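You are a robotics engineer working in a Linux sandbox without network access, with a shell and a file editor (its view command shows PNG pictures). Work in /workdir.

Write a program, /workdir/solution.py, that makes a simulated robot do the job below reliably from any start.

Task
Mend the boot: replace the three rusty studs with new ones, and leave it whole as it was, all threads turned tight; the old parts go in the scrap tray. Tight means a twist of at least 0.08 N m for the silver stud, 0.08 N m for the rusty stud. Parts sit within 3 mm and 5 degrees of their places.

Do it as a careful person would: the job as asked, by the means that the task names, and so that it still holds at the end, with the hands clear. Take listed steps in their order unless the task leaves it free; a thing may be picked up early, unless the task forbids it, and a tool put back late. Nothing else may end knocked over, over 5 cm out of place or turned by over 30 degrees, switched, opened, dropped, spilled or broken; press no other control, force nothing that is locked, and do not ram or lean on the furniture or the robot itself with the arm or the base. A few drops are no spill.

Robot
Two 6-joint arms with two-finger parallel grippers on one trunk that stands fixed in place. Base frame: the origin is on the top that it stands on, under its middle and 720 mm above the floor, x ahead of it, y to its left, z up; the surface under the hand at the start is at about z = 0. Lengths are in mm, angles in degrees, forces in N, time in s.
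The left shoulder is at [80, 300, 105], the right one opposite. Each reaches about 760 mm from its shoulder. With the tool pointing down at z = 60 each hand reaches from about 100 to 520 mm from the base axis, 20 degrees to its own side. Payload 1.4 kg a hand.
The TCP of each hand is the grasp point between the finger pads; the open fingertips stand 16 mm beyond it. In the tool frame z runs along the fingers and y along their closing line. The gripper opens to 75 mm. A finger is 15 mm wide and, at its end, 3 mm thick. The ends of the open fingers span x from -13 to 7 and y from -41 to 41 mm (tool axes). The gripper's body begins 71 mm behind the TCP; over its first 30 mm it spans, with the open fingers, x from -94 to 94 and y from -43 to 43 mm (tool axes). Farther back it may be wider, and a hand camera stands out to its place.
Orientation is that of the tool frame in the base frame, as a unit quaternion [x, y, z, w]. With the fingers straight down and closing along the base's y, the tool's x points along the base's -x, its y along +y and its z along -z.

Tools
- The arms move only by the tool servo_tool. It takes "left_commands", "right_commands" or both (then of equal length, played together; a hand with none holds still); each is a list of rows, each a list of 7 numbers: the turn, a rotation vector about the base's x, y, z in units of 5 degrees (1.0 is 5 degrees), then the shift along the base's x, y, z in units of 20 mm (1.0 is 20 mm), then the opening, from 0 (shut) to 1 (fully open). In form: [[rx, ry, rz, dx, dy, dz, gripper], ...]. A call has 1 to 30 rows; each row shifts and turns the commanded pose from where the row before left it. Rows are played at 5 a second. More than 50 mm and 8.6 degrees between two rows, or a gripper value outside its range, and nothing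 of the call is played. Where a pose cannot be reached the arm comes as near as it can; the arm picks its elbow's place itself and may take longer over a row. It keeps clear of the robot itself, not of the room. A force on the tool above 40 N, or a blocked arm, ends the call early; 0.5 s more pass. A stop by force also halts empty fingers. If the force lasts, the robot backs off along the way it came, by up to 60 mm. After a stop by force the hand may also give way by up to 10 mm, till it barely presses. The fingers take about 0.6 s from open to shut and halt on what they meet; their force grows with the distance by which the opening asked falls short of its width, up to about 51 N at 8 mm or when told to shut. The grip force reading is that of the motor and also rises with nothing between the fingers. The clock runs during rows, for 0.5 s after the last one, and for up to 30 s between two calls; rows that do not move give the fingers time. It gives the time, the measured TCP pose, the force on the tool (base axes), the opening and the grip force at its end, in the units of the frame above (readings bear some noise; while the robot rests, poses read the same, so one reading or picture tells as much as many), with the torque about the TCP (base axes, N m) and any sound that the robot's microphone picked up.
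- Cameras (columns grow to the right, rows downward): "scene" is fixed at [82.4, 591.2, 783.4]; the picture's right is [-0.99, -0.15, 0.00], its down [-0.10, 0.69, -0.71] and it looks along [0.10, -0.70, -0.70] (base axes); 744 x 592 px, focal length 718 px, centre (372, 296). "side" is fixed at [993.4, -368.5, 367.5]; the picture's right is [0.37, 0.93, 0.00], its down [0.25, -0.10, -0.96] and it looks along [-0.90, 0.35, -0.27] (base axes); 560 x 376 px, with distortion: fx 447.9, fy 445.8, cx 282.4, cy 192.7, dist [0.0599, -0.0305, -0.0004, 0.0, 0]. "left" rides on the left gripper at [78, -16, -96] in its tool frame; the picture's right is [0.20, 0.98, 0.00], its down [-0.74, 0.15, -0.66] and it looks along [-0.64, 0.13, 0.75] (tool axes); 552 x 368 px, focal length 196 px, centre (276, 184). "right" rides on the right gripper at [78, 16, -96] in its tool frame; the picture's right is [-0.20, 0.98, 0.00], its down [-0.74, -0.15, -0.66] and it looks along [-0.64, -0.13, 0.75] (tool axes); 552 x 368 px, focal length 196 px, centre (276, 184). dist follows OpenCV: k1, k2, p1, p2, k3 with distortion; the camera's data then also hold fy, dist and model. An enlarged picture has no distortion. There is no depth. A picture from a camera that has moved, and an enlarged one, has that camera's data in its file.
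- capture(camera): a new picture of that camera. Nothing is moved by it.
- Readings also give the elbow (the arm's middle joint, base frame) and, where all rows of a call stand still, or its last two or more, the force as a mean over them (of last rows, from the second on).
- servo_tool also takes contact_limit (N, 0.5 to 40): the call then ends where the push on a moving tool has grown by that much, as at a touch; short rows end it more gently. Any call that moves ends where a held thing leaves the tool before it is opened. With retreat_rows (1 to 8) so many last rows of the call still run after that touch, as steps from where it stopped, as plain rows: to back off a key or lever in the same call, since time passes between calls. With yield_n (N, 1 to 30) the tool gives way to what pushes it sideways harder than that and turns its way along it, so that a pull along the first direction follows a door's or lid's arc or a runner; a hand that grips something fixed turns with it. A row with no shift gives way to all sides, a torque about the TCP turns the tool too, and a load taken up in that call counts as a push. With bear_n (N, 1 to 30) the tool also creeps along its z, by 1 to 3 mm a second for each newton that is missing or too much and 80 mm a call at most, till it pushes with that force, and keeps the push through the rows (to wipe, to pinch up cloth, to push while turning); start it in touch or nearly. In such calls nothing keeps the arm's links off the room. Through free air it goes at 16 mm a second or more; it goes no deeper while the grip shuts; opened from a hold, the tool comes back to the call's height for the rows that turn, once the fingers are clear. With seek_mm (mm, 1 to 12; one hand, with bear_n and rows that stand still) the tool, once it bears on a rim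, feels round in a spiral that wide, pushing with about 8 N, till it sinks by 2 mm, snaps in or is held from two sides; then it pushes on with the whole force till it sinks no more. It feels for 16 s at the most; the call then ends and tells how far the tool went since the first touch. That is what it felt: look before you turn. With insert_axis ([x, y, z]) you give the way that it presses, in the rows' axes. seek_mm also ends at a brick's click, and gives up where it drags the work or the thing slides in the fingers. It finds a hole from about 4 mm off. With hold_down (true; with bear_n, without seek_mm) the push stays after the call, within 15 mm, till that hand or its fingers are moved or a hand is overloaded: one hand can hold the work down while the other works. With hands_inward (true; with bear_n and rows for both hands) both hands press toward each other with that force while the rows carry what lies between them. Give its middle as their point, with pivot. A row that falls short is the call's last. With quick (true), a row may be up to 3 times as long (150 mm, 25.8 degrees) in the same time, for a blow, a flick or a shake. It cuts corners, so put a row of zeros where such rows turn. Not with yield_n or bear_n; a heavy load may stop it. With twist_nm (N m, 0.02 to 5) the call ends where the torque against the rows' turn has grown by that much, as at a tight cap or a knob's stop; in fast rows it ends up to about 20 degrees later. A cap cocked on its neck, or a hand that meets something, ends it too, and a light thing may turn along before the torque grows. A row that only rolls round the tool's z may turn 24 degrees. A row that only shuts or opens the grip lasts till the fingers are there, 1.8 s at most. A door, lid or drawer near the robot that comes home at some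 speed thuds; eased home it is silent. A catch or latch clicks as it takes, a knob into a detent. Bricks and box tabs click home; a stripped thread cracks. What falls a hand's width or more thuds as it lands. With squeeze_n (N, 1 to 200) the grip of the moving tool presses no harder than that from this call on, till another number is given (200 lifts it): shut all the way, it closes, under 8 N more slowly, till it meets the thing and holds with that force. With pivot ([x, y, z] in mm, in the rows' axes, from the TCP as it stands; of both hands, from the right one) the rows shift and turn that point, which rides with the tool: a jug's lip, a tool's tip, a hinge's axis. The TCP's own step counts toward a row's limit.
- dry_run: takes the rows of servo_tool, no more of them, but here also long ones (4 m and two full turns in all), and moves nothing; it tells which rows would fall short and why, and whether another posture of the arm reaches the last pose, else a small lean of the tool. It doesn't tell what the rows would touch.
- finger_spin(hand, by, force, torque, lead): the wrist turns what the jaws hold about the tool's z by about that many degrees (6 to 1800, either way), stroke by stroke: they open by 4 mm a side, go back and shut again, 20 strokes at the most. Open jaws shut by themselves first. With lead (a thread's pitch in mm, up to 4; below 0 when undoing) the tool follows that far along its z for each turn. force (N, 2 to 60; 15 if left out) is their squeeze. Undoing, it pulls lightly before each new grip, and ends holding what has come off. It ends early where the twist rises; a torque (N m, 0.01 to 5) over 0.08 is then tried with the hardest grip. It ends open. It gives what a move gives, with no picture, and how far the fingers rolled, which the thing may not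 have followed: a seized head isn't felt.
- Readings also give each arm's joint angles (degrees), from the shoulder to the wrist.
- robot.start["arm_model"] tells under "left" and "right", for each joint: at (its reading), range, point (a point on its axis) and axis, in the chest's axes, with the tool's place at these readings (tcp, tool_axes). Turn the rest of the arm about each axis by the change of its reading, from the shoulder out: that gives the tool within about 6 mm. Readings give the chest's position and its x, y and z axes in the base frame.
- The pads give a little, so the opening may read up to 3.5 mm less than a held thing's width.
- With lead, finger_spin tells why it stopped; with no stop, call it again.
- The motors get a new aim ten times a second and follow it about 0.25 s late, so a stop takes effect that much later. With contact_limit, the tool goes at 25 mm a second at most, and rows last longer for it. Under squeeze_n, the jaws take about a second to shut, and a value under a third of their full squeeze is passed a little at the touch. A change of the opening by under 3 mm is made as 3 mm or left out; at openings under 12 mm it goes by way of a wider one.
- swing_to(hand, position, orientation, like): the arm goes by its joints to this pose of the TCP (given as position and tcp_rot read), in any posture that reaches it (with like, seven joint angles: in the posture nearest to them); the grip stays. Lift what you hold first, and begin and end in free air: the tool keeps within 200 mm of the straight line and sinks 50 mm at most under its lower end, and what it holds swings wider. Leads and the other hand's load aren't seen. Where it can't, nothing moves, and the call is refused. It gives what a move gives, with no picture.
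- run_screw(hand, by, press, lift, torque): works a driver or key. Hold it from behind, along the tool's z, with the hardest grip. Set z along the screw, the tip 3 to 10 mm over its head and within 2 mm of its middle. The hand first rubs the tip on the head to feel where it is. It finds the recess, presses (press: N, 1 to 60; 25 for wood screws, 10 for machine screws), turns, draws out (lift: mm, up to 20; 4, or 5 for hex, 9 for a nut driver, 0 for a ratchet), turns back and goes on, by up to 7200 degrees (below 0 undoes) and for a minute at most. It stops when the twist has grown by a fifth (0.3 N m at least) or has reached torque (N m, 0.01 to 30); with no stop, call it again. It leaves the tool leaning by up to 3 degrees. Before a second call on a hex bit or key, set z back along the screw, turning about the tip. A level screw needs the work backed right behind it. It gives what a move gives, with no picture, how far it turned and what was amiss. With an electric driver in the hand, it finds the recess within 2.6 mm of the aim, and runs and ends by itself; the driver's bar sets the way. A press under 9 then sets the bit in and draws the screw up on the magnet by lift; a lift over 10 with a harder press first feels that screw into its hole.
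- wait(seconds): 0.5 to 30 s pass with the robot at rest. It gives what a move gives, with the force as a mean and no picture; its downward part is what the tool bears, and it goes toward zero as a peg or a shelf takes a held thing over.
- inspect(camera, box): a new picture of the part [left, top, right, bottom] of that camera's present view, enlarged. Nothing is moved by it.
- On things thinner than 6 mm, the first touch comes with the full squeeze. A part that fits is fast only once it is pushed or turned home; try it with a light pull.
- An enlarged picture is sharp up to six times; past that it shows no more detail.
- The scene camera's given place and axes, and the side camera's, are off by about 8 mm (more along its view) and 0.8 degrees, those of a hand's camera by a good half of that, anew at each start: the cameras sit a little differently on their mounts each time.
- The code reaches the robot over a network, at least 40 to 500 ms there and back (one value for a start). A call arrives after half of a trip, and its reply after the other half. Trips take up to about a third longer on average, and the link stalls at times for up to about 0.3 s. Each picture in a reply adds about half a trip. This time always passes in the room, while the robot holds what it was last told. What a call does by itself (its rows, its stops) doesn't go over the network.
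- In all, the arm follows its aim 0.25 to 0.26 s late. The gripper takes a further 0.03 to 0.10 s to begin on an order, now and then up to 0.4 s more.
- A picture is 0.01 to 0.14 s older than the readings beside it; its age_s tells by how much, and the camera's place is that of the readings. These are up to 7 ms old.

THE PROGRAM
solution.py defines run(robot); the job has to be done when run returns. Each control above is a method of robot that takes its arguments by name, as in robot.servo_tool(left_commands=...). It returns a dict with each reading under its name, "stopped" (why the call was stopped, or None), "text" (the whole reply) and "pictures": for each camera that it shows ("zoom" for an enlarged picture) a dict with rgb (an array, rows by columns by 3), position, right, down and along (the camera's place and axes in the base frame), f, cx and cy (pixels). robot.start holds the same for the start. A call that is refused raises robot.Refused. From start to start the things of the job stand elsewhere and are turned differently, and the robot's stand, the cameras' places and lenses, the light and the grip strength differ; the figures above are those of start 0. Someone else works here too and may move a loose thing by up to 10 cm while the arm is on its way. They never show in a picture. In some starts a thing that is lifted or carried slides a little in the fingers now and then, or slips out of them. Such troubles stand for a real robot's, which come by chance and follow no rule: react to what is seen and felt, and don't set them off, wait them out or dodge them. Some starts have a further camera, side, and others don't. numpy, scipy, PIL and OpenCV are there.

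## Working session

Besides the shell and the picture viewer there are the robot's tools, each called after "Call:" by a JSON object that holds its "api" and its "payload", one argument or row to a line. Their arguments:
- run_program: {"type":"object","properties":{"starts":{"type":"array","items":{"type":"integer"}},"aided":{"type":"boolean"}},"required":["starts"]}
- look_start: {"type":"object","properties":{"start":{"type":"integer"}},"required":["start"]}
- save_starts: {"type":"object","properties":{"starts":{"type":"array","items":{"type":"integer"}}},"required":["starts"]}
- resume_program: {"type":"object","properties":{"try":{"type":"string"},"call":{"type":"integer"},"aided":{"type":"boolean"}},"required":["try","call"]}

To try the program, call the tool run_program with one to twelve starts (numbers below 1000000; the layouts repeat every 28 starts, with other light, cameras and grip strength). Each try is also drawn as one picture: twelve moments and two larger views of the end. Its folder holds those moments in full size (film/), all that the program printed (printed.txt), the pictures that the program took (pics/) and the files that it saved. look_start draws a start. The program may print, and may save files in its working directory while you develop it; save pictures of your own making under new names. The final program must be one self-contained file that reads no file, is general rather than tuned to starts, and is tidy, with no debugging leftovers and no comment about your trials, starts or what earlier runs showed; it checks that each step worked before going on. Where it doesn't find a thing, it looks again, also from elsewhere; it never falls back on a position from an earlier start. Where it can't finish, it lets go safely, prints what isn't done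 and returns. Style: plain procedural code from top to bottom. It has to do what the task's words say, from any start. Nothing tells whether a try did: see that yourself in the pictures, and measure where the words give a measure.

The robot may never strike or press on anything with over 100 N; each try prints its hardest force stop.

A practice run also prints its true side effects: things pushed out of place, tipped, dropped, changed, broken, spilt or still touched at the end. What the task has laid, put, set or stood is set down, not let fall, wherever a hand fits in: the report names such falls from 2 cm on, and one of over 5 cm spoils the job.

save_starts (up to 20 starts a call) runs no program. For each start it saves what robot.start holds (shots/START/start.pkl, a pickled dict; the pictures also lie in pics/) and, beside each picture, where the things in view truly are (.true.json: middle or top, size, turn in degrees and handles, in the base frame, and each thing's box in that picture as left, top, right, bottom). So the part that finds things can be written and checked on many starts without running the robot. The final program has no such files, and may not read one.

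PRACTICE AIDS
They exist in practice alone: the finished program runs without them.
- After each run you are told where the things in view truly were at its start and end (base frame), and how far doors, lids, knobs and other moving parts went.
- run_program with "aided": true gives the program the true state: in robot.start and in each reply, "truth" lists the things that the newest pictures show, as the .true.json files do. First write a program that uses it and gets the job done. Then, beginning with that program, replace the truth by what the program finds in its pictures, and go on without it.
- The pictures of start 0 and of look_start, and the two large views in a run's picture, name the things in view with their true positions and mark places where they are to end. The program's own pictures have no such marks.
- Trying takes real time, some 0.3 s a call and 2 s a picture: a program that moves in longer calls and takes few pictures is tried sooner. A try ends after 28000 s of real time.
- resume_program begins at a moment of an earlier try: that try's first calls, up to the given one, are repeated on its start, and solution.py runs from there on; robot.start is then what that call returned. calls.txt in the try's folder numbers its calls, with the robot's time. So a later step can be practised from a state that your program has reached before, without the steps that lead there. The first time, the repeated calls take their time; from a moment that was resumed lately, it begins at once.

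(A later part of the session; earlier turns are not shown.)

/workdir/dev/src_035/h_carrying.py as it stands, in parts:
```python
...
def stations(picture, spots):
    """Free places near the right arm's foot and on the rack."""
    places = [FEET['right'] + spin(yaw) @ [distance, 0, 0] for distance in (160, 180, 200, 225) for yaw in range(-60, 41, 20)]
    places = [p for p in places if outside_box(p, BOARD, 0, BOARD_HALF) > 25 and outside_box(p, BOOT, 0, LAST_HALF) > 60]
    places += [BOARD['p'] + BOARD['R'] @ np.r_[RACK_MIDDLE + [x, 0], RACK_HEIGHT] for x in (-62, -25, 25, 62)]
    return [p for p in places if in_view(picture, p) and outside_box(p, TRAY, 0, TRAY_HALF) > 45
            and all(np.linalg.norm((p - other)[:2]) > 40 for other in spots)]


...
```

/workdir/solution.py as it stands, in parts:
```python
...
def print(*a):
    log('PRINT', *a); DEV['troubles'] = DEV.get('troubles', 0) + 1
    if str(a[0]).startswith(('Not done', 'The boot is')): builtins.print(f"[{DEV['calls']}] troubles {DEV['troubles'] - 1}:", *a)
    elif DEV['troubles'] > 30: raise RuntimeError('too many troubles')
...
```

```bash
cd /workdir; cat src/f_finding.py src/g_turning.py
```

```text
# ---------------------------------------------------------------- finding things

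VIEWS = [(0, 140), (-45, 170), (45, 170), (25, 290), (-20, 290), (-55, 290), (60, 290),
         (75, 220), (45, 380), (70, 400), (0, 390), (-80, 180)]
VIEWS_OF_FOOT = [(-55, 200, 105), (45, 190, -105)]
LYING = [spin(yaw) @ rot([0, tilt, 0]) @ spin(roll)
         for tilt, roll in ((90, 0), (90, 30), (110, 0), (70, 0), (70, 30), (42, 0)) for yaw in range(0, 360, 10)]
ON_END = [spin(yaw) @ rot([0, 152, 0]) @ spin(roll) for roll in (0, 30) for yaw in range(0, 360, 15)]
ON_END += [spin(yaw) for yaw in range(0, 60, 10)]
LYING_HEIGHT = 9.0      # of a lying stud's middle


def find(thing):
    """Looks for the boot, board or tray from one place after another, and with the scene camera."""
    for view in [None] + VIEWS[::-1] if thing is BOOT else VIEWS[:3] + [None] + VIEWS[3:]:
        if view:
            travel('right', *aloft('right', *view))
        picture = showing(thing, look('right') if view else shoot('scene'))
        p, R, quality = locate(picture, thing['model'], np.array([300, -100, thing['height']]), [spin(yaw) for yaw in range(0, 360, 4)],
                               520, 2.5, (20, 20, 8, 2, 2, 10), (-14, 0, 14) if view else (0,), 6)
        if thing is BOARD and quality > 0.5:
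            _, R, quality = locate(picture, rack_model, p, [R, R @ spin(180)], 5, 2.5, (3, 3, 3, 0.5, 0.5, 0.5))
        if quality > 0.5:
            thing.update(p=np.r_[p[:2], thing['height']], R=spin(heading(R[:, 0])))
            doubt_anew(thing)
            return
    raise Trouble(f"the {thing['name']} is not to be seen")


def hover(hand, p, short=20):
    """Brings a hand high above a place."""
    yaw = bearing(hand, p)
    travel(hand, np.r_[p[:2], CLEAR_HEIGHT + 26] - spin(yaw) @ [short, 0, 0], facing(yaw))


def view_boot(hand, k):
    """Sights the boot from high above a seat. Returns the picture."""
    for _ in range(4):
        hover(hand, seat(k))
        picture = look(hand)
        if not sight(hand, picture):
            park(hand)
            find(BOOT)
        elif np.linalg.norm((seat(k) - tool(hand)[0])[:2]) < 60:
            return picture
    raise Trouble('the boot is not where it was seen')


def sight_boot(hand, close_up=None):
    """Sights the boot from close by, where it has to be about as believed."""
    before = tool(hand)[0] - BOOT['p']
    if not sight(hand, look(hand), close_up) or np.linalg.norm(tool(hand)[0] - BOOT['p'] - before) > 20:
        raise Trouble('the boot is not where it was seen')


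def survey():
    """A picture from the right hand, high up, by which the boot, the board, the tray and any cup are kept track of."""
    picture = look('right')
    picture['has boot'] = in_view(picture, BOOT['p'] + SEATS @ BOOT['R'].T).sum() > 3 and sight('right', picture)
    spot(BOARD, picture)
    spot(TRAY, picture)
    spot_cups(picture)
    return picture


def disc(radius, inner=0.0):
    distance = np.hypot(*np.mgrid[-int(radius):int(radius) + 1, -int(radius):int(radius) + 1])
    kernel = ((distance <= radius) & (distance >= inner)).astype(np.float32)
    return kernel / kernel.sum()


def stud_spots(picture, height, rusty):
    """Places at this height that may hold a stud: small patches with edges all ways and of its colour. The likeliest come first."""
    places, colours, seen = top_view(picture, np.r_[picture['eye'][:2], height], 420, 1.5)
    light = np.log(colours.astype(np.float32) + 8)
    odd = ((light - np.log(cv2.medianBlur(colours, 31).astype(np.float32) + 8)) ** 2).sum(axis=2)
    odd /= odd + 0.04
    gx, gy = (cv2.Sobel(light.mean(axis=2), cv2.CV_32F, dx, 1 - dx, scale=0.125) for dx in (1, 0))
    gx, gy = np.array([gx, gy]) / np.sqrt(gx * gx + gy * gy + 0.001)

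    def mean(values, *radii):
        return cv2.filter2D((values * seen).astype(np.float32), -1, disc(*radii))

    xx, xy, yy = mean(gx * gx, 8), mean(gx * gy, 8), mean(gy * gy, 8)
    score = xx + yy - np.hypot(xx - yy, 2 * xy) - 0.7 * mean(gx * gx + gy * gy, 19, 11) + 0.3 * (mean(odd, 8) - mean(odd, 19, 11))
    score = (score + 0.3) * mean(is_rust(colours), 4) if rusty else score * mean(np.exp(-light.var(axis=2) / 0.0075), 4.5)
    eye = picture['eye']
    on_sole = outside_sole(eye + (places - eye) * (eye[2] - SOLE_HEIGHT - LYING_HEIGHT) / (eye[2] - height))
    score *= (np.linalg.norm(places - eye, axis=2) < 460) & (on_sole < 0 if height > SOLE_HEIGHT else on_sole > 8)
    for k, state in enumerate(STATE['seats']):
        score *= (state == 'empty') | (np.linalg.norm(places - seat(k, 5), axis=2) > 19)
    if rusty:
        score *= outside_box(places, TRAY, 0, TRAY_HALF) > 0
    peaks = (score == cv2.dilate(score, np.ones((13, 13)))) & (score > 0.2)
    return list(places[peaks][np.argsort(-score[peaks])])


def floor_spots(picture):
    return stud_spots(picture, 13, False)[:8] + stud_spots(picture, 13, True)[:3]


def judge_stud(picture, p, R):
    """Two shares of a stud's edges that are found: of those on its dome and shank, which tell its ends apart, and of
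    those in the direction with fewest, which tell it from things of parallel lines."""
    edges = visible(picture, stud_model, p, R)
    if len(edges) < 8:
        return 0.0, 0.0
    _, normals, distance, weight = match_edges(picture, edges, 3)
    found = weight * np.exp(-0.5 * (distance / 0.8) ** 2)
    ends = np.abs((edges[:, :3] - p) @ R[:, 2]) > HEX_HALF + 0.6
    return found[ends].sum() / max(1, ends.sum()), 2 * np.linalg.eigvalsh((normals.T * found) @ normals / len(edges))[0]


def seeming_height(p, R, drift):
    """How high a lying stud seems to be over its ground, where things seem shifted sideways by drift."""
    return p[2] - extent(R[:, 2], -UP) - ground(p - drift)


def lying_stud(p, R=None, span=14, drift=np.zeros(3)):
    """What an enlarged picture shows near p, where things seem shifted by drift: a stud's pose, the fit's quality,
    its seeming height over its ground and its kind."""
    picture = look('right', p, np.clip(np.linalg.norm(p - tool('right')[0]) / 40 + 2.5, 3, 6))
    picture = hiding(picture, [seat(k, 8) + 13 * BALL for k, state in enumerate(STATE['seats']) if state != 'empty'])
    middle, best = np.r_[p[:2], ground(p - drift) + LYING_HEIGHT + drift[2]], dict(p=p, quality=0.0, rusty=None)
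    doubt = (10, 10, 5, 15, 15, 15)
    for turns, height in ([] if R is None else [([R], 0)]) + [(LYING, 0), (ON_END, 3), (LYING, -8), (LYING, 8)]:
        if best['quality'] < 0.48 and (height == 0 or best['quality'] > 0.15):
            p, R, quality = locate(picture, stud_model, middle, turns, span, 0.5, doubt, (height,), 8)
            flipped = fit([picture], stud_model, p, R @ rot([180, 0, 0]), [4, 3, 2, 2], doubt)
            if flipped[2] > quality - 0.05:
                p, R = max((p, R), flipped[:2], key=lambda pose: judge_stud(picture, *pose))
            high = seeming_height(p, R, drift)
            quality = min(quality, 1.3 * judge_stud(picture, p, R)[1]) - 0.01 * max(0.0, abs(high - drift[2]) - 7)
            if quality > best['quality']:
                best = dict(p=p, R=R, quality=quality, high=high, rusty=share_of(picture, is_rust, p, 5) > 0.3)
    return best


def is_kind(stud, rusty, quality=0.35):
    return stud['rusty'] == rusty and stud['quality'] > quality


def find_loose(rusty):
    """A loose stud of a kind that can be gripped, looked for from place to place and then seen from above, with what lies round it."""
    examined = []
    for place in VIEWS + VIEWS_OF_FOOT:
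        while True:
            travel('right', *aloft('right', *place))
            picture = survey()
            spots = stud_spots(picture, 13, rusty)[:8] + stud_spots(picture, SOLE_HEIGHT + LYING_HEIGHT, rusty)[:2 * picture['has boot']]
            studs = (lying_stud(p) for p in spots if all(np.linalg.norm(p - other) > 25 for other in examined))
            stud = next((stud for stud in studs if is_kind(stud, rusty)), None)
            if not stud or len(examined) > 10:
                break
            examined.append(stud['p'])
            under_toe = outside_sole(stud['p']) < 10 and ground(stud['p']) == 0
            if np.linalg.norm(stud['p'] - FEET['right']) > 140 and not under_toe:     # else the arm or the boot would hide it
                hover('right', stud['p'])
                picture = survey()
                stud = lying_stud(stud['p'], stud['R'], 25)
            if is_kind(stud, rusty):
                neighbours = [p for p in floor_spots(picture) if np.linalg.norm(p - stud['p']) > 20]
                stays = any(np.linalg.norm((p - stud['p'])[:2]) < 20 for p, _ in STATE['failed'])
                stud.update(drift=np.clip(stud['high'], -12, 12) * UP, neighbours=neighbours, stays=stays)
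                if turn_needed(stud) is not None:
                    return stud
    raise Trouble(f"no loose {'rusty' if rusty else 'new'} stud is to be seen where it can be gripped")


def seated_stud(hand, k, out):
    """The stud on a seat, from an enlarged picture: how far it stands out (as given, unless it shows clearly) and the yaw
    at which jaws meet its flats. None if the seat's brass lies bare."""
    picture = look(hand, seat(k, 8), 4)
    fits = [fit([picture], stud_model, seat(k, HEX_HALF + height), spin(yaw), [8, 5, 3, 2, 2], (0.4, 0.4, 4, 0.5, 0.5, 15))
            for height in (0, 2.6, 5.2) for yaw in range(0, 60, 15)]
    p, R, quality, _ = max(fits, key=lambda result: result[2])
    if quality > 0.33 or share_of(picture, is_tan, seat(k), 4) < 0.15:
        return dict(out=p[2] - seat(k, HEX_HALF)[2] if quality > 0.33 else out, flats=heading(R[:, 0]) + 30)


def holding():
    """Tells whether the right hand, which does all the carrying, has a stud."""
    if reading('right', 'grip_width') < 10:
        STATE['held'] = None
    return STATE['held'] is not None


def held_pose():
    """Where the stud in the right hand is believed to be."""
    if not holding():
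        raise Trouble('the stud slipped out of the fingers')
    p, R = tool('right')
    return p + R @ STATE['held'][0], R @ STATE['held'][1]


def centred(middle, axes):
    """A stud's middle (tool axes), moved to where the jaws put it."""
    across = np.array([0.0, 1.0, 0.0])
    return np.array([middle[0], (extent(axes[:, 2], -across) - extent(axes[:, 2], across)) / 2, middle[2]])


def note_held(p, R, rusty):
    p_tool, R_tool = tool('right')
    STATE['held'], STATE['held rusty'] = (centred((p - p_tool) @ R_tool, R_tool.T @ R), R_tool.T @ R), rusty


def measure_held():
    """Finds how the stud sits in the fingers. If it showed clearly, returns the picture with the stud masked."""
    picture = look('right', held_pose()[0], 4)
    (p_tool, axes), (middle, turn) = tool('right'), STATE['held']
    shifts, best = grid(axes.T[::2], [6, 6], [0.75, 0.75]), (0.0, None)
    for tilt, swing in [(0, 0), (15, 0), (-15, 0), (0, 20), (0, -20), (30, 0), (-30, 0), (0, 45), (0, -45), (50, 0), (-50, 0)]:
        for roll in (0, 20, 40) if best[0] < 0.52 else ():
            R = axes @ rot([0, tilt, swing]) @ turn @ spin(roll)
            p = p_tool + axes @ centred(middle, axes.T @ R)
            for shift in (0, best_shift(picture, visible(picture, stud_model, p, R)[::2], shifts, 2.0)[0]):
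                p_fit, R_fit, quality, _ = fit([picture], stud_model, p + shift, R, [8, 5, 3, 2, 2], (4, 0.3, 4, 10, 10, 10), axes=axes)
                quality -= 0.006 * np.linalg.norm(p_fit - p)
                best = max(best, (quality, ((p_fit - p_tool) @ axes, axes.T @ R_fit)), key=lambda result: result[0])
    if best[0] > 0.36:
        STATE['held'] = best[1]
        p, R = held_pose()
        rings = np.array([ring(UP * z, radius + 0.8, 12)[:, :3] for radius, z in np.r_[PROFILE[:1], [[2.5, 0]], PROFILE[1:] + [1.3, 0]]])
        return hiding(picture, [p + part.reshape(-1, 3) @ R.T for part in (rings[:2], rings[2:])])


# ---------------------------------------------------------------- turning a stud on its seat

OPEN = 31.0                         # the opening that clears a stud
ON_HEX = np.array([0, 0, 13.0])     # where the hexagon's middle is between the fingers
THREAD = 5.5                        # turns, and mm, from tight to free


def on_stud(k, yaw, lean, height):
    """The tool pose that has a seat's stud between the fingers, so much higher than with their tips just over the boss."""
    R = facing(yaw, lean)
    return seat(k, HEX_HALF + lean / 12 + height) - R @ ON_HEX, R


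def on_flats(plan, yaw, bias=0.0):
    """The tool pose for a stroke: high enough that the thread can't draw the fingertips down on the boss."""
    return on_stud(plan['k'], yaw, plan['lean'], 1.6 + 0.25 * np.clip(plan['out'], 0, THREAD) + bias)


def plan_strokes(hand, k):
    """The lean and the least and greatest yaw of the best stroke that a hand can make at a seat, with its merit."""
    yaws = bearing(hand, seat(k)) + np.arange(-120, 121, 10)
    best = dict(merit=-np.inf)
    for lean in (0, 6, 12, 20, 28):
        first = None
        for yaw in yaws:
            p, R = on_stud(k, yaw, lean, 0)
            fine = room(hand, p, R, OPEN, SOLE_HEIGHT, k) > 2 and all(leeway(hand, solve(hand, p + UP * z, R)) > 2.4 for z in (0, 10))
            first = None if not fine else yaw if first is None else first
            merit = -np.inf if first is None else min(180, (yaw - first + 1) // 60 * 60) + 0.01 * (yaw - first) - 3 * lean
            if merit > best['merit'] and yaw - first > 65:
                best = dict(hand=hand, k=k, lean=lean, least=first, greatest=yaw, merit=merit)
    return best


def begin_strokes(k):
    """Brings the better hand down round a seat's stud. Returns the plan of its strokes, or None if no stud is there."""
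    hand = max(ARM, key=lambda hand: plan_strokes(hand, k)['merit'] + (40 if hand == 'right' else 0))
    view_boot(hand, k)
    plan = plan_strokes(hand, k)
    if 'lean' not in plan:
        raise Trouble('a seat is out of reach')
    open_to(hand, OPEN)
    plan['yaw'] = (plan['least'] + plan['greatest']) / 2
    move(hand, *on_stud(k, plan['yaw'], plan['lean'], 29), rate=12)
    sight_boot(hand)
    stud = seated_stud(hand, k, THREAD / 2 if STATE['seats'][k] == 'loose' else 0.0)
    if stud and STATE['seats'][k] == 'rusty':
        stud['out'] = 0.0
    STATE['seats'][k] = 'loose' if stud else 'empty'
    if stud:
        plan.update(stud)
        move(hand, *on_flats(plan, plan['yaw']), speed=12)
        return plan


def roll(plan, yaw, rate, bias=0.0, **options):
    """Turns the hand about the stud to this yaw. Tells whether a twist stopped it."""
    hand, path = plan['hand'], [joints(plan['hand'])]
    for between_yaw in np.linspace(plan['yaw'], yaw, int(abs(yaw - plan['yaw']) / rate) + 2)[1:]:
        path.append(reaching(hand, *on_flats(plan, between_yaw, bias), path[-1]))
    stopped = follow(hand, path[1:], rate=rate, free=ARM[hand]['opening'] > 0, **options)
    plan['yaw'] += wrap(heading(tool(hand)[1][:, 1]) - 90 - (middle := (plan['yaw'] + yaw) / 2)) + middle - plan['yaw']
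    return stopped


def take_hold(plan, way, squeeze):
    """Lets go, goes back as far as it can for a stroke this way round (1 undoes) and grips the flats. Returns the width."""
    hand = plan['hand']
    end = plan['least'] if way > 0 else plan['greatest']
    yaw = end + way * ((way * (plan['flats'] - end) + 3) % 60 - 3)
    open_to(hand, OPEN)
    roll(plan, yaw, 20)
    sight_boot(hand)
    for lift in (0, 0.8, 1.6):
        p, R = on_flats(plan, yaw, lift)
        settle(hand, p + R @ ON_HEX, R, ON_HEX, 1.3, 2)
        width = shut(hand, squeeze)
        if 14 < width < 19 and (plan['out'] > 1.5 or tool(hand)[0][2] > p[2] - lift - 1.5):
            return width
        open_to(hand, OPEN)
    raise Trouble('the fingers missed the flats of the stud')


def stroke(plan, way, squeeze, rate, bias, **options):
    """Grips the stud and turns it as far as the hand goes. Tells whether a twist stopped it."""
    width = take_hold(plan, way, squeeze)
    start = plan['yaw']
    stopped = roll(plan, plan['greatest'] if way > 0 else plan['least'], rate, bias, **options)
    plan['out'] += (plan['yaw'] - start) / 360
    plan['flats'] = plan['yaw'] + (30 if min(width, reading(plan['hand'], 'grip_width')) > 17.6 else 0)
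    p, R = tool(plan['hand'])
    if np.linalg.norm((p + R @ ON_HEX - seat(plan['k']))[:2]) > 6:
        raise Trouble('the boot has shifted')
    return stopped


def step_back(plan):
    """Lets go of a seat's stud and lifts the fingers clear of it."""
    open_to(plan['hand'], OPEN)
    move(plan['hand'], *on_stud(plan['k'], plan['yaw'], plan['lean'], 25), speed=12)


def comes_out(k):
    """Pulls lightly on the stud that the right hand grips, and lifts it off its seat if it is free."""
    p, R = tool('right')
    for pull, least in ((6, 1.6), (12, 5.5)):
        move('right', p + pull * UP, R, free=False)
        if tool('right')[0][2] - p[2] < least or reading('right', 'grip_width') < 15:
            move('right', p, R, free=False)
            return False
    note_held(seat(k, HEX_HALF + THREAD) + tool('right')[0] - p, spin(heading(R[:, 1])), True)
    STATE['seats'][k] = 'empty'
    return True


def unscrew(k):
    """Undoes a seat's stud. The right hand ends holding it; the left one leaves it standing in its hole."""
    plan = begin_strokes(k)
    if plan and plan['hand'] == 'right' and plan['out'] > THREAD - 1:
        take_hold(plan, 1, 35)
    while plan:
        if plan['hand'] == 'right' and plan['out'] > THREAD - 1 and comes_out(k):
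            return
        if plan['out'] > THREAD + 2.5:
            raise Trouble('a stud did not come off')
        stroke(plan, 1, 35, 12 if plan['out'] > 0.4 else 7, 0.5 if plan['out'] < THREAD - 0.5 else -2.0)
        if plan['hand'] == 'left' and plan['out'] > THREAD + 0.55:
            return step_back(plan)


def holds_twist(plan):
    """Turns the stud on in small steps until it forces the jaws apart, which takes about 0.25 N m. Tells whether it did."""
    hand = plan['hand']
    narrowest = take_hold(plan, -1, 19)
    start = plan['yaw']
    for turn in range(3, 31, 3):
        roll(plan, start - turn, 3, -0.5)
        narrowest = min(narrowest, reading(hand, 'grip_width'))
        if narrowest < 16.9 and reading(hand, 'grip_width') > narrowest + 0.35:
            return True
    plan['flats'] = plan['yaw']
    return False


def screw_in(k):
    """Turns the stud that stands on a seat home and tight."""
    plan = begin_strokes(k)
    if not plan:
        raise Trouble('the new stud is not on its seat')
    while True:
        if plan['out'] > 1.5:
            stroke(plan, -1, 20, 12, -1.5)
        elif (stroke(plan, -1, 20, 7, -0.5, twist_nm=0.12) or plan['out'] < -1) and holds_twist(plan):
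            break
        plan['strokes'] = plan.get('strokes', 0) + 1
        if plan['out'] < -3 or plan['strokes'] > 70:
            raise Trouble('a stud turns without getting tight')
    step_back(plan)
    sight_boot(plan['hand'])
    stud = seated_stud(plan['hand'], k, 0.0)
    if not stud or stud['out'] > 1.2:
        raise Trouble('a stud is not home')
    STATE['seats'][k] = 'silver'
```

```bash
cd /workdir; cat src/h_carrying.py
```

```text
# ---------------------------------------------------------------- carrying studs
# Only a grip aslant from the dome's side lets the hand, leaning the other way, hold a stud upright. Where there is no
# room for that grip, the stud is first taken from above and laid down where there is.

ASLANT = np.array([1.0, 0, 12.5])   # where the hexagon's middle is in a slanting grip
PIVOT = np.array([-100, 0, 0])      # about which the boot turns when its toe is pushed sideways


def finger_tips(R, width):
    """Height of the lowest fingertip over the TCP."""
    return (np.array([[x, side * (width / 2 + 3), 16] for x in (-6, 6) for side in (-1, 1)]) @ R[2]).min()


def slanting_grips(p, axis):
    rise = np.degrees(np.arcsin(np.clip(axis[2], -1, 1))) if abs(axis[2]) > 0.15 else 0.0
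    turns = [((46 - slant) / 3, facing(heading(axis), rise - slant)) for slant in (46, 44, 42, 40, 38, 36.5)]
    return [(cost, p - R @ ASLANT, R, OPEN) for cost, R in turns]


def upright_grips(p, axis, floor):
    """Grips from above at every yaw; those with the dome toward the camera, upright and well open cost least."""
    options = []
    for turn in range(0, 360, 15):
        for lean, sideways in itertools.product((0, 12, -12, 25, -25, 36, -36), (0, 12, -12)):
            R = spin(heading(axis) + turn) @ rot([sideways, -lean, 0]) @ DOWN
            ahead, behind = extent(axis, R[:, 1]), extent(axis, -R[:, 1])
            middle = p + axis * [1, 1, 0] + R[:, 1] * ((ahead - behind) / 2 - axis * [1, 1, 0] @ R[:, 1])
            for play in (7, 4):
                width = round(ahead + behind + 2 * play)
                depth = min(12.5, (floor + 3.5 - middle[2] - finger_tips(R, width)) / -R[2, 2])
                cost = min(3.0, abs(turn - 180) / 10, 1.5 + abs(wrap(turn)) / 10) + abs(lean) / 12 + abs(sideways) / 6 + (7 - play) * 0.7
                options.append((cost, middle - depth * R[:, 2], R, width))
    return options


def best_grip(stud, near=None):
    """The best grip on a lying stud, if possible with the tool's axes near these; for a new stud, a slanting one where there is room."""
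    p, axis = stud['p'] - stud['drift'], stud['R'][:, 2]
    floor = ground(p)
    options = upright_grips(p, axis, floor)
    if not stud['rusty']:
        options += [(cost - (11 if 'laid' in stud else 7), *rest) for cost, *rest in slanting_grips(p, axis)]
    if near is not None:
        options = [(cost + min(3.0, np.linalg.norm(rotvec(R @ near.T)) / 10), p, R, width) for cost, p, R, width in options]
    return choose('right', options, floor, studs=stud['neighbours'], rise=20) or choose('right', options, floor, rise=10)


def plan_grip(stud, near=None):
    grip = best_grip(stud, near)
    if not grip:
        raise Trouble('there is no room to grip a stud')
    return grip[0] + stud['drift'], grip[1], grip[2]


def look_again(stud, span):
    """The stud as seen from where the hand is now. A slight change of its place is put down to the arm's errors, as drift."""
    drift = stud.get('drift', np.zeros(3))
    seen = lying_stud(stud['p'], stud['R'], span, drift)
    change = seen['p'] - stud['p']
    if not is_kind(seen, stud['rusty'], 0.26 if np.linalg.norm(change) < 6 else 0.35):
        if stud.get('stays'):       # it was missed from close by before and yet lay there, so something stands in the way
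            return stud
        raise Trouble('a stud is not where it was seen')
    if 'drift' in stud and np.linalg.norm(change[:2]) < 10:
        drift = drift + change
    return dict(stud, **seen, drift=np.r_[drift[:2], np.clip(seeming_height(seen['p'], seen['R'], drift), -12, 12)])


def pick_up(stud):
    """Takes a lying stud with the right hand, looking at it anew from lower and lower down."""
    p, R, width = plan_grip(stud)
    open_to('right', width)
    height = None
    for _ in range(5):
        if height is None:
            height = 40
            travel('right', p + UP * height, R)
        stud = look_again(stud, 14 if height < 40 else 20)
        p, R, width = plan_grip(stud, R)
        p_now, R_now = tool('right')
        if np.linalg.norm((p - p_now)[:2]) > 18 or np.linalg.norm(rotvec(R @ R_now.T)) > 20:
            height = None
        elif height > 20:
            height = 20
            move('right', p + UP * height, R, speed=12)
        else:
            break
    else:
        raise Trouble('no grip on a stud could be settled on')
    p = p - UP * 0.7 * max(0.0, stud['drift'][2] - 3)       # glare makes a stud look near, and too low a grip does no harm
    open_to('right', width)
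    move('right', p + 14 * UP, R, speed=10)
    settle('right', p + 14 * UP + R @ ON_HEX, R, ON_HEX, 1.3, 3)
    move('right', p, R, speed=4, free=False)
    if tool('right')[0][2] > p[2] + 2:
        move('right', p - 2 * UP, R, speed=4, free=False)
    if tool('right')[0][2] > p[2] + 5 or shut('right', 25) < 12:
        raise Trouble('the fingers did not get round a stud')
    note_held(stud['p'], stud['R'], stud['rusty'])
    move('right', tool('right')[0] + 24 * UP, R, speed=8)
    measure_held()


def turned_boot(turn):
    """The boot's pose once its toe has been pushed round by so much."""
    return dict(p=BOOT['p'] + (np.eye(3) - spin(turn)) @ BOOT['R'] @ PIVOT, R=spin(turn) @ BOOT['R'])


def turn_needed(stud):
    """By how much the boot has to be turned to leave room for a grip on a stud, if possible toward the robot. None if that is no help."""
    pose, inward = dict(BOOT), np.sign(np.cross(BOOT['p'], BOOT['R'][:, 0])[2])
    for turn in inward * np.array([0, 8, 14, -8, 20, -14, -20]):
        BOOT.update(turned_boot(turn))
        fine = (turn == 0 or outside_box(np.zeros(3), BOOT, STAND_MIDDLE, STAND_HALF) > 2 * MAST_RADIUS) and best_grip(stud)
        BOOT.update(pose)
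        if fine:
            return turn + 5 * np.sign(turn)


def push_to(place, R):
    """Pushes the right fingertips to a place, aiming beyond it by as much as the arm gives way."""
    lead = np.zeros(3)
    while np.linalg.norm(lead) < 70:
        move('right', place + lead - 16 * R[:, 2], R, speed=6, free=False)
        p_now, R_now = tool('right')
        error = place - p_now - 16 * R_now[:, 2]
        if error @ unit(lead if lead.any() else error) < 4:
            return
        lead += unit(error) * min(20.0, np.linalg.norm(error))


def turn_boot(yaw):
    """Pushes the boot's toe sideways with the shut fingers until the boot points that way."""
    for _ in range(4):
        view_boot('right', 4)
        turn = wrap(yaw - heading(BOOT['R'][:, 0]))
        if abs(turn) < 4:
            return
        beside, touching = (np.array([70, -np.sign(turn) * y, -17]) for y in (70, 50))
        turns = [(lean / 20, facing(yaw - turn / 2 + flip, lean)) for flip in (0, 180) for lean in (0, 10, 20, 30)]
        pose = choose('right', [(cost, BOOT['p'] + BOOT['R'] @ beside - 16 * R[:, 2], R, 0) for cost, R in turns], SOLE_HEIGHT)
        if not pose:
            raise Trouble("the boot's toe is out of reach")
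        p, R = pose[:2]
        shut('right', 10)
        travel('right', p + 45 * UP, R)
        sight_boot('right')
        move('right', BOOT['p'] + BOOT['R'] @ beside - 16 * R[:, 2], R, speed=8)
        BOOT.update(turned_boot(turn))
        doubt_anew(BOOT)
        push_to(BOOT['p'] + BOOT['R'] @ touching, R)
        move('right', tool('right')[0] + BOOT['R'] @ (beside - touching), R, speed=6, free=False)
    raise Trouble('the boot did not turn')


def fetch(rusty):
    """Finds a loose stud and picks it up, after turning the boot's toe aside if that is in the way."""
    stud = find_loose(rusty)
    turn = turn_needed(stud)
    if turn:
        STATE.setdefault('first yaw', heading(BOOT['R'][:, 0]))
        turn_boot(STATE['first yaw'] + np.clip(wrap(heading(BOOT['R'][:, 0]) + turn - STATE['first yaw']), -28, 28))
        stud = find_loose(rusty)
    pick_up(stud)


def lowered(place, R):
    """The tool position that has the held stud over a place, with it or the fingers on the floor there, and the stud's fall from it."""
    middle, axes = STATE['held']
    bottom = R[2] @ middle - extent(R @ axes[:, 2], -UP)
    fall = max(0.0, bottom - finger_tips(R, 24))
    return place - R @ middle * [1, 1, 0] + UP * (fall - bottom), fall


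def let_go():
    """Opens the fingers round a stud that has been set down and lifts them clear. Returns the stud's pose."""
    pose = held_pose()
    open_to('right', reading('right', 'grip_width') + 11)
    STATE['held'] = STATE['offered to'] = None
    p, R = tool('right')
    move('right', p + 26 * UP, R, speed=8)
    return pose


def set_down(p, R):
    """Lowers the held stud toward a tool pose until the floor stops it, and lets go. Returns the stud's pose."""
    held_pose()
    move('right', p + 8 * UP, R, speed=12)
    for height in np.arange(3, -22, -3.5):
        before = tool('right')[0][2]
        move('right', p + UP * height, R, speed=4, free=False)
        if tool('right')[0][2] > max(before - 1.2, p[2] + height + 3):
            move('right', tool('right')[0] - UP, R, free=False)
            return let_go()
    raise Trouble('the floor was not felt under a stud')


def stations(picture, spots):
    """Free places near the right arm's foot and on the rack."""
    places = [FEET['right'] + spin(yaw) @ [distance, 0, 0] for distance in (160, 180, 200, 225) for yaw in range(-60, 41, 20)]
    places = [p for p in places if outside_box(p, BOARD, 0, BOARD_HALF) > 25 and outside_sole(p) > 72]
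    places += [BOARD['p'] + BOARD['R'] @ np.r_[RACK_MIDDLE + [x, 0], RACK_HEIGHT] for x in (-62, -25, 25, 62)]
    return [p for p in places if in_view(picture, p) and outside_box(p, TRAY, 0, TRAY_HALF) > 45
            and all(np.linalg.norm((p - other)[:2]) > 40 for other in spots)]


def plan_laying(places, spots):
    """The tool pose that lays the held stud level on one of the places, if possible so that it can be taken aslant."""
    axis = DOWN @ STATE['held'][1][:, 2]
    level = spin(-heading(axis)) @ turn_onto(axis, axis * [1, 1, 0] + [1e-3, 0, 0]) @ DOWN
    turns = [(cost + abs(sideways) / 10, rot([sideways, -rise, 0]) @ level)
             for cost, rise in ((0, 3), (3, 20), (9, -20), (11, -38)) for sideways in (0, 15, -15)] + [(16, spin(-heading(axis)) @ DOWN)]
    options, away = [], np.arange(84, 277, 12)
    for place in places:
        yaws = bearing('right', place) + away
        grips = [choose('right', slanting_grips(place + 8.5 * UP, spin(yaw)[:, 0]), place[2], studs=spots, rise=20) for yaw in yaws]
        merits = np.array([grip[3] if grip else -6 for grip in grips])
        merits = np.minimum(merits, np.convolve(np.pad(merits, 1, constant_values=-6), [0.35, 0.3, 0.35], 'valid')) - abs(away - 180) / 60
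        for yaw, merit in zip(yaws, merits):
            for cost, R in turns:
                p, fall = lowered(place, spin(yaw) @ R)
                options.append((cost + fall - merit, p, spin(yaw) @ R, OPEN))
    pose = choose('right', options, BOARD_HEIGHT + RACK_HEIGHT, studs=spots, rise=15)
    if not pose:
        raise Trouble('there is no room to lay a stud down')
    return pose[:2]


def lay_down():
    """Lays the held stud down near the right arm's foot, and returns it as it is seen to lie."""
    travel('right', *aloft('right', -10, 140))
    picture = survey()
    spots = floor_spots(picture)
    measure_held()
    p, R = plan_laying(stations(picture, spots), spots)
    travel('right', p + 35 * UP, R)
    p, R = set_down(p, R)
    return look_again(dict(p=p, R=R, rusty=STATE['held rusty'], laid=True, neighbours=spots), 22)


def blocked_view(k, p, R):
    """How far other studs stand in the right camera's way to a seat, with the tool at this pose."""
    ray = np.linspace(p + R @ ARM['right']['camera']['eye'], seat(k, 6), 30)
    gaps = [np.maximum(np.linalg.norm((ray - seat(j))[:, :2], axis=1) - 10, ray[:, 2] - seat(j, 19)[2]).min()
            for j, state in enumerate(STATE['seats']) if j != k and state != 'empty']
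    return np.clip(9 - min(gaps), 0, 15)


def plan_standing(k):
    """The tool's axes with which the right hand can stand its stud in a seat's hole, or None."""
    middle, axes = STATE['held']
    upright = turn_onto(DOWN @ axes[:, 2], UP) @ DOWN
    if upright[2, 2] > -0.55 or upright[2] @ middle - TIP > finger_tips(upright, 17) - 1.5:
        return None
    turns = [spin(yaw + 90 - heading(upright[:, 1])) @ upright for yaw in range(0, 360, 8)]
    poses = [(seat(k, TIP) - R @ middle, R) for R in turns]
    options = [(abs(wrap(heading(R[:, 1]) - 90 - bearing('right', p))) / 45 + blocked_view(k, p, R) / 3, p, R, OPEN) for p, R in poses]
    pose = choose('right', options, SOLE_HEIGHT, k, rise=8)
    return pose and pose[1]


def held_tip():
    """The place of the held stud's tip, in tool axes."""
    middle, axes = STATE['held']
    return middle - TIP * axes[:, 2]


def sight_tip():
    """Sights the held stud and the boot under it. Returns the place of the stud's tip in tool axes."""
    close_up = measure_held()
    if not close_up:
        raise Trouble('the stud in the fingers is not seen clearly')
    sight_boot('right', close_up)
    return held_tip()


def try_hole(k, R):
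    """Lowers the held stud into a seat's hole. Tells whether the hole is felt and seen to hold it; if not, lifts it again."""
    tip, along, ends = sight_tip(), np.cross(R[:, 1], UP), []
    settle('right', seat(k, 2.5), R, tip, 1.0, 3)
    for shift in (0, 4, -5, 5):
        move('right', seat(k, -2.5) + shift * along - R @ tip, R, speed=2.5, free=False)
        ends.append(tool('right')[0])
    move('right', (ends[-1] + ends[-2]) / 2 - 1.5 * UP, R, free=False)
    close_up = measure_held()
    sight('right', look('right'), close_up)
    p, R_now = tool('right')
    error = p + R_now @ held_tip() - seat(k)
    if np.linalg.norm(ends[-1] - ends[-2]) < 4 and abs(error @ R[:, 1]) < 1.2 and abs(error @ along) < 3 and error[2] < 1.5:
        return True
    move('right', p + 9 * UP, R, speed=8, free=False)
    if error[2] < 1.5 and tool('right')[0][2] < p[2] + 3:       # the thread has caught it
        move('right', p, R, free=False)
        return True
    return False


def stand_in_hole(k):
    """Sets the held stud upright in a seat's hole and lets go."""
    view_boot('right', k)
    measure_held()
    R = plan_standing(k)
    if R is None:
        raise Trouble('the stud sits badly in the fingers')
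    travel('right', seat(k, TIP + 28) - R @ STATE['held'][0], R)
    STATE['offered to'] = k
    for height in (12, 5, 5, 5, 5):
        tip = sight_tip()
        R = turn_onto(held_pose()[1][:, 2], UP) @ tool('right')[1]
        if R[2, 2] > -0.52:
            raise Trouble('the stud has turned in the fingers')
        move('right', seat(k, height) - R @ tip, R, speed=8)
        if height == 5 and try_hole(k, R):
            STATE['seats'][k] = 'loose'
            let_go()
            return
    raise Trouble('the stud did not find its hole')


def draw_out(k):
    """Takes the stud that stands loose in a seat's hole with the right hand."""
    view_boot('right', k)
    stud = seated_stud('right', k, THREAD) or dict(flats=0.0)
    options = [(abs(wrap(yaw - stud['flats'], 60)) / 10 + lean / 20, *on_stud(k, yaw, lean, THREAD - lean / 24), OPEN)
               for yaw in bearing('right', seat(k)) + np.arange(-40, 41, 5) for lean in range(0, 46, 5)]
    grip = choose('right', options, SOLE_HEIGHT, k, rise=10)
    if not grip:
        raise Trouble('the old stud is out of reach')
    p, R = (grip[0] - BOOT['p']) @ BOOT['R'], BOOT['R'].T @ grip[1]
    open_to('right', OPEN)
    travel('right', grip[0] + 26 * UP, grip[1])
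    for height in (12, 0):
        sight_boot('right')
        move('right', BOOT['p'] + BOOT['R'] @ p + UP * height, BOOT['R'] @ R, speed=8)
    settle('right', BOOT['p'] + BOOT['R'] @ (p + R @ ON_HEX), BOOT['R'] @ R, ON_HEX, 1.3, 2)
    if shut('right', 30) < 14 or not comes_out(k):
        raise Trouble('the old stud did not come out')


def view_tray():
    """Brings the right hand high above the tray. Returns the places of the rusty studs in it."""
    for _ in range(4):
        short = 15 + 0.3 * max(0.0, np.linalg.norm(TRAY['p'] - FEET['right']) - 300)      # far out, the hand leans and looks ahead
        hover('right', TRAY['p'], short)
        picture = look('right')
        if not spot(TRAY, picture):
            find(TRAY)
        elif np.linalg.norm((TRAY['p'] - tool('right')[0])[:2]) < short + 35:
            places, colours, seen = top_view(picture, TRAY['p'] - UP * (TRAY_DEPTH - LYING_HEIGHT), 100, 1.0)
            rust = (is_rust(colours) & seen & (outside_box(places, TRAY, 0, TRAY_HALF) < 0)).astype(np.uint8)
            _, _, sizes, middles = cv2.connectedComponentsWithStats(cv2.morphologyEx(rust, cv2.MORPH_OPEN, np.ones((3, 3))))
            return [places[int(y), int(x)] for (x, y), area in zip(middles[1:], sizes[1:, 4]) for _ in range(int(area / 330 + 0.7))]
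    raise Trouble('the scrap tray is not where it was seen')


def put_in_tray():
    """Sets the held stud down on a free part of the tray's floor."""
    others = view_tray()
    measure_held()
    floor, yaw, options = TRAY['p'] - UP * TRAY_DEPTH, bearing('right', TRAY['p']), []
    for place in floor + grid(TRAY['R'].T[:2], [40, 20], [20, 20]):
        cost = sum(max(0.0, 45 - np.linalg.norm((place - other)[:2])) / 3 for other in others) + np.linalg.norm(place - floor) / 50
        for turn in (0, 40, -40):
            for lean in (0, 12, 25):
                p, fall = lowered(place, facing(yaw + turn, lean))
                options.append((cost + fall / 2 + (abs(turn) + 2 * lean) / 40, p, facing(yaw + turn, lean), OPEN))
    pose = choose('right', options, floor[2], studs=others)
    if not pose:
        raise Trouble('the scrap tray is out of reach')
    p, R = pose[:2]
    travel('right', p + 60 * UP, R)
    if share_of(look('right'), is_green, np.r_[(p + R @ STATE['held'][0])[:2], floor[2]], 18) < 0.7:
        raise Trouble('the scrap tray has been moved')
    set_down(p, R)
```

```bash
cd /workdir; cat src/i_job.py; cat dev/b.sh dev/e22.py dev/tr.sh dev/l.sh
```

```text
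# ---------------------------------------------------------------- the job


def get_bearings():
    """Finds the hand cameras' places, the boot, its rusty studs, the board and the tray."""
    for hand in ARM:
        if not calibrate_camera(hand):
            park(hand)
            calibrate_camera(hand)
    find(BOOT)
    shares = np.full(len(SEATS), np.nan)
    for k in (4, 3, 5, 2, 1, 0):
        if np.isnan(shares[k]):
            picture = view_boot('right', k)
            for j in range(len(SEATS)):
                if in_view(picture, seat(j, 10) + 8 * BALL).all():
                    shares[j] = share_of(picture, is_rust, seat(j, 10), 5)
    if np.isnan(shares).any() or (shares > 0.3).sum() != WORN:
        raise Trouble('the rusty studs are not seen clearly')
    STATE['seats'] = ['rusty' if share > 0.3 else 'silver' for share in shares]
    find(BOARD)
    find(TRAY)
    survey()


def take_out(k):
    """Brings the stud of a seat into the tray."""
    if STATE['seats'][k] != 'empty':
        unscrew(k)
    if STATE['seats'][k] != 'empty':
        draw_out(k)
    if holding():
        put_in_tray()


def gather_scrap(count):
    """Sees that so many rusty studs are in the tray, and fetches any that fell on the way."""
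    for _ in range(count + 1):
        if not holding():
            if len(view_tray()) >= count:
                return
            fetch(rusty=True)
        put_in_tray()
    raise Trouble('a rusty stud is missing from the tray')


def put_in(k):
    """Fetches a new stud and screws it tight into a seat."""
    if STATE['offered to'] == k and not holding():      # a stud that left the fingers over the seat may stand in it
        STATE['seats'][k], STATE['offered to'] = 'loose', None
    if STATE['seats'][k] == 'empty':
        if not holding():
            fetch(rusty=False)
        for _ in range(4):
            held_pose()
            if plan_standing(k) is not None:
                break
            pick_up(lay_down())
        stand_in_hole(k)
    screw_in(k)


def attempt(step, *arguments, tries=5):
    """Runs a step until it works, with the hands made free in between. Tells whether it worked."""
    for _ in range(tries):
        try:
            for hand in ARM:
                if ARM[hand]['opening'] == 0 and not (hand == 'right' and holding()):
                    open_to(hand, OPEN)
            step(*arguments)
            return True
        except (Trouble, ValueError, cv2.error) as trouble:
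            print(f'{step.__name__}: {trouble}')
            STATE['failed'] += STATE.pop('chosen', [])
    return False


def free_hand():
    if holding():
        lay_down()


def clear_hands():
    for hand in ARM:
        if not ARM[hand]['parked']:
            park(hand)


def mend():
    """Does as much of the job as can be done. Returns what is left undone."""
    if not attempt(get_bearings):
        return ['the boot, the board or the tray was not found']
    worn, emptied = [k for k, state in enumerate(STATE['seats']) if state == 'rusty'], []
    for k in worn:
        if attempt(free_hand):
            attempt(take_out, k)
        if STATE['seats'][k] == 'empty':
            emptied.append(k)
            attempt(gather_scrap, len(emptied), tries=3)
    for k in emptied:
        if attempt(free_hand):
            attempt(put_in, k, tries=8)
    undone = [f'seat {k + 1} has no tight new stud' for k in worn if STATE['seats'][k] != 'silver']
    if not (attempt(free_hand) and attempt(gather_scrap, len(emptied), tries=2)):
        undone.append('a rusty stud is not in the tray')
    if 'first yaw' in STATE and not attempt(turn_boot, STATE['first yaw']):
        undone.append('the boot is not turned back')
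    return undone


def run(robot):
    STATE.update({'robot': robot, 'reading': robot.start, 'seats': ['unknown'] * len(SEATS), 'spread': FIRST_SPREAD.copy(),
                  'held': None, 'offered to': None, 'cups': [], 'failed': []})
    for hand in ARM:
        set_up_arm(hand)
    undone = mend()
    attempt(free_hand)
    attempt(clear_hands)
    print('Not done: ' + '; '.join(undone) if undone else 'The boot is mended.')
#!/bin/bash
cd /workdir; cat src/[a-y]_*.py dev/z_dev.py "$@" > solution.py; python3 -m py_compile solution.py


def true_boot():
    t = [t for t in DEV['truth'].get('now', []) if t['name'] == 'football boot']
    return t and (t[0]['centre'], t[0]['yaw'], t[0].get('tilt'))
_vb = view_boot
def view_boot(hand, k):
    before = BOOT['p'].copy(), heading(BOOT['R'][:, 0]); r = _vb(hand, k)
    log('BOOT predicted', brief(before), 'seen', brief((BOOT['p'], heading(BOOT['R'][:, 0]))), 'TRUE', true_boot()); return r

def main(robot):
    global stud_spots
    STATE.update({'robot': robot, 'reading': robot.start, 'seats': ['unknown'] * len(SEATS), 'spread': FIRST_SPREAD.copy(),
                  'held': None, 'offered to': None, 'cups': [], 'failed': []})
    for hand in ARM: set_up_arm(hand)
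    attempt(get_bearings)
    rng, all_spots, out = np.random.default_rng(int(BOOT['p'][0] * 7)), stud_spots, []
    yaw0 = heading(BOOT['R'][:, 0])
    def get():
        if not holding(): fetch(False)
        held_pose()
    def lay(place, where):
        travel('right', *aloft('right', -10, 140)); survey(); measure_held()
        options = []
        for d in (0, 8, 16):
            q = place + unit((place - BOOT['p']) * [1, 1, 0]) * d
            for yaw, lean, side in itertools.product(range(0, 360, 15), (0, 12, -12, 25, -25, 36, -36), (0, 12, -12, 24, -24)):
                R = spin(yaw) @ rot([side, -lean, 0]) @ DOWN; p, fall = lowered(q, R); options.append((d + fall / 2 + 3 * abs((R @ STATE['held'][1])[2, 2]), p, R, 30))
        pose = choose('right', options, 0.0, rise=15)
        if not pose: raise Trouble('cannot lay')
        travel('right', pose[0] + 35 * UP, pose[1]); where.append(set_down(*pose[:2])[0])
    for _ in range(2):
        where = []; stud_spots = all_spots; STATE['failed'] = []
        local = np.array([rng.uniform(103, 135), rng.uniform(-8, 40), -SOLE_HEIGHT]); place = BOOT['p'] + BOOT['R'] @ local
        if not (attempt(turn_boot, yaw0 - 27, tries=2) and attempt(get) and attempt(lay, place, where, tries=1) and attempt(turn_boot, yaw0, tries=2)):
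            out.append('x'); attempt(free_hand); continue
        STATE.pop('first yaw', None); log('CRAMPED', where[0], 'sole %.0f' % outside_sole(where[0]))
        stud_spots = lambda pic, h, r: [p for p in all_spots(pic, h, r) if np.linalg.norm((p - where[0])[:2]) < 45]
        n = DEV.get('troubles', 0); ok = attempt(get, tries=3); stud_spots = all_spots
        log('RESULT', ok, DEV.get('troubles', 0) - n); out.append(f"{'ok' if ok else 'FAIL'}{DEV.get('troubles', 0) - n}")
        attempt(free_hand); attempt(turn_boot, yaw0, tries=2)
    attempt(free_hand); attempt(clear_hands); builtins.print(out)
#!/bin/bash
# tr.sh RUN : the troubles of each start
for d in /workdir/runs/$1_start*; do echo "== ${d##*start} $(tail -n1 $d/log.txt | sed -E 's/ +/ /g')"; grep -E "PRINT|STOP|SOUND|ODD|REFUSED" $d/log.txt | grep -v "torque grew" | sed -E 's/ +/ /g; s/PRINT //; s/^ ?([0-9]+) [0-9]+/\1/' | cut -c1-${W:-120} | awk '{n=$1; k=$0; sub(/^[0-9]+/,"",k); if(k==p){s=s" "n} else {if(s)print "   also"s; print; s=""}; p=k} END{if(s)print "   also"s}'; done
#!/bin/bash
# l.sh RUN from to [exclude]  (compact)
W=400 /workdir/dev/lg.sh $1 $2 $3 "${4:-settle\(|stroke\(|roll\(|refind|spot\(|cups}" | sed -E 's/^ ?([0-9]+) [0-9]+/\1/; s/ g[0-9.]+ $//; s/ Tz[^ ]+//; s/, /,/g; s/-0([],])/0\1/g; s/\.0([],])/\1/g; s/> (pick_up|set_down)\(.*/> \1/' | cut -c1-${W:-200}
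```

```bash
cd /workdir; cp -r src dev/src_037_swing
cp dev/src_035/d_sight.py dev/src_035/f_finding.py dev/src_035/h_carrying.py dev/src_035/i_job.py src/
sed -i 's/outside_box(p, BOOT, 0, LAST_HALF) > 60/outside_sole(p) > 72/' src/h_carrying.py
diff -r dev/src_035 src
cat src/[a-y]_*.py > solution.py; python3 -m py_compile solution.py && wc solution.py
python3 - <<'E'
import ast,re,collections
s=open('/workdir/solution.py').read()
t=ast.parse(s)
names=[]
for n in t.body:
    if isinstance(n,(ast.FunctionDef,ast.ClassDef)): names.append(n.name)
    elif isinstance(n,ast.Assign):
        for x in n.targets:
            names+= [y.id for y in ast.walk(x) if isinstance(y,ast.Name)]
loads=collections.Counter(y.id for y in ast.walk(t) if isinstance(y,ast.Name) and isinstance(y.ctx,ast.Load))
print('unused',[n for n in names if loads[n]==0])
import builtins
stores={y.id for y in ast.walk(t) if isinstance(y,ast.Name) and isinstance(y.ctx,ast.Store)}|{a.arg for y in ast.walk(t) if isinstance(y,ast.arguments) for a in y.args+y.kwonlyargs+[z for z in (y.vararg,y.kwarg) if z]}|{y.name for y in ast.walk(t) if isinstance(y,(ast.FunctionDef,ast.ClassDef,ast.ExceptHandler))}
print('undefined',[n for n in loads if n not in stores and not hasattr(builtins,n)])
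print(max(map(len,s.splitlines())))
print(re.findall(r'open\(|pickle|truth|import \w+',s))
E
cp -r src dev/src_038; ls runs | tail -5
```

```text
diff -r dev/src_035/c_models.py src/c_models.py
16c16
< LAST_HALF, LAST_HEIGHT = np.array([133, 56]), 20.0      # of the plate that the boot stands on
---
> STAND_MIDDLE, STAND_HALF, STAND_HEIGHT = np.array([-23, 0]), np.array([104, 56]), 18.0      # of the plate that the boot stands on
diff -r dev/src_035/e_ways.py src/e_ways.py
75c75
<         tall += seats + [(outside_sole(points) - 8, SOLE_HEIGHT), (outside_box(points, BOOT, 0, LAST_HALF), LAST_HEIGHT)]
---
>         tall += seats + [(outside_sole(points) - 8, SOLE_HEIGHT), (outside_box(points, BOOT, STAND_MIDDLE, STAND_HALF), STAND_HEIGHT)]
diff -r dev/src_035/h_carrying.py src/h_carrying.py
139c139
<     places = [p for p in places if outside_box(p, BOARD, 0, BOARD_HALF) > 25 and outside_box(p, BOOT, 0, LAST_HALF) > 60]
---
>     places = [p for p in places if outside_box(p, BOARD, 0, BOARD_HALF) > 25 and outside_sole(p) > 72]
 1761 11493 83105 solution.py
unused ['run']
undefined ['functools', 'np', 'least_squares', 'cv2', 'itertools', 'Rotation']
140
['import functools', 'import itertools', 'import cv2', 'import numpy', 'import least_squares', 'import Rotation']
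036_start435
037_start423
037_start426
037_start429
037_start430
```

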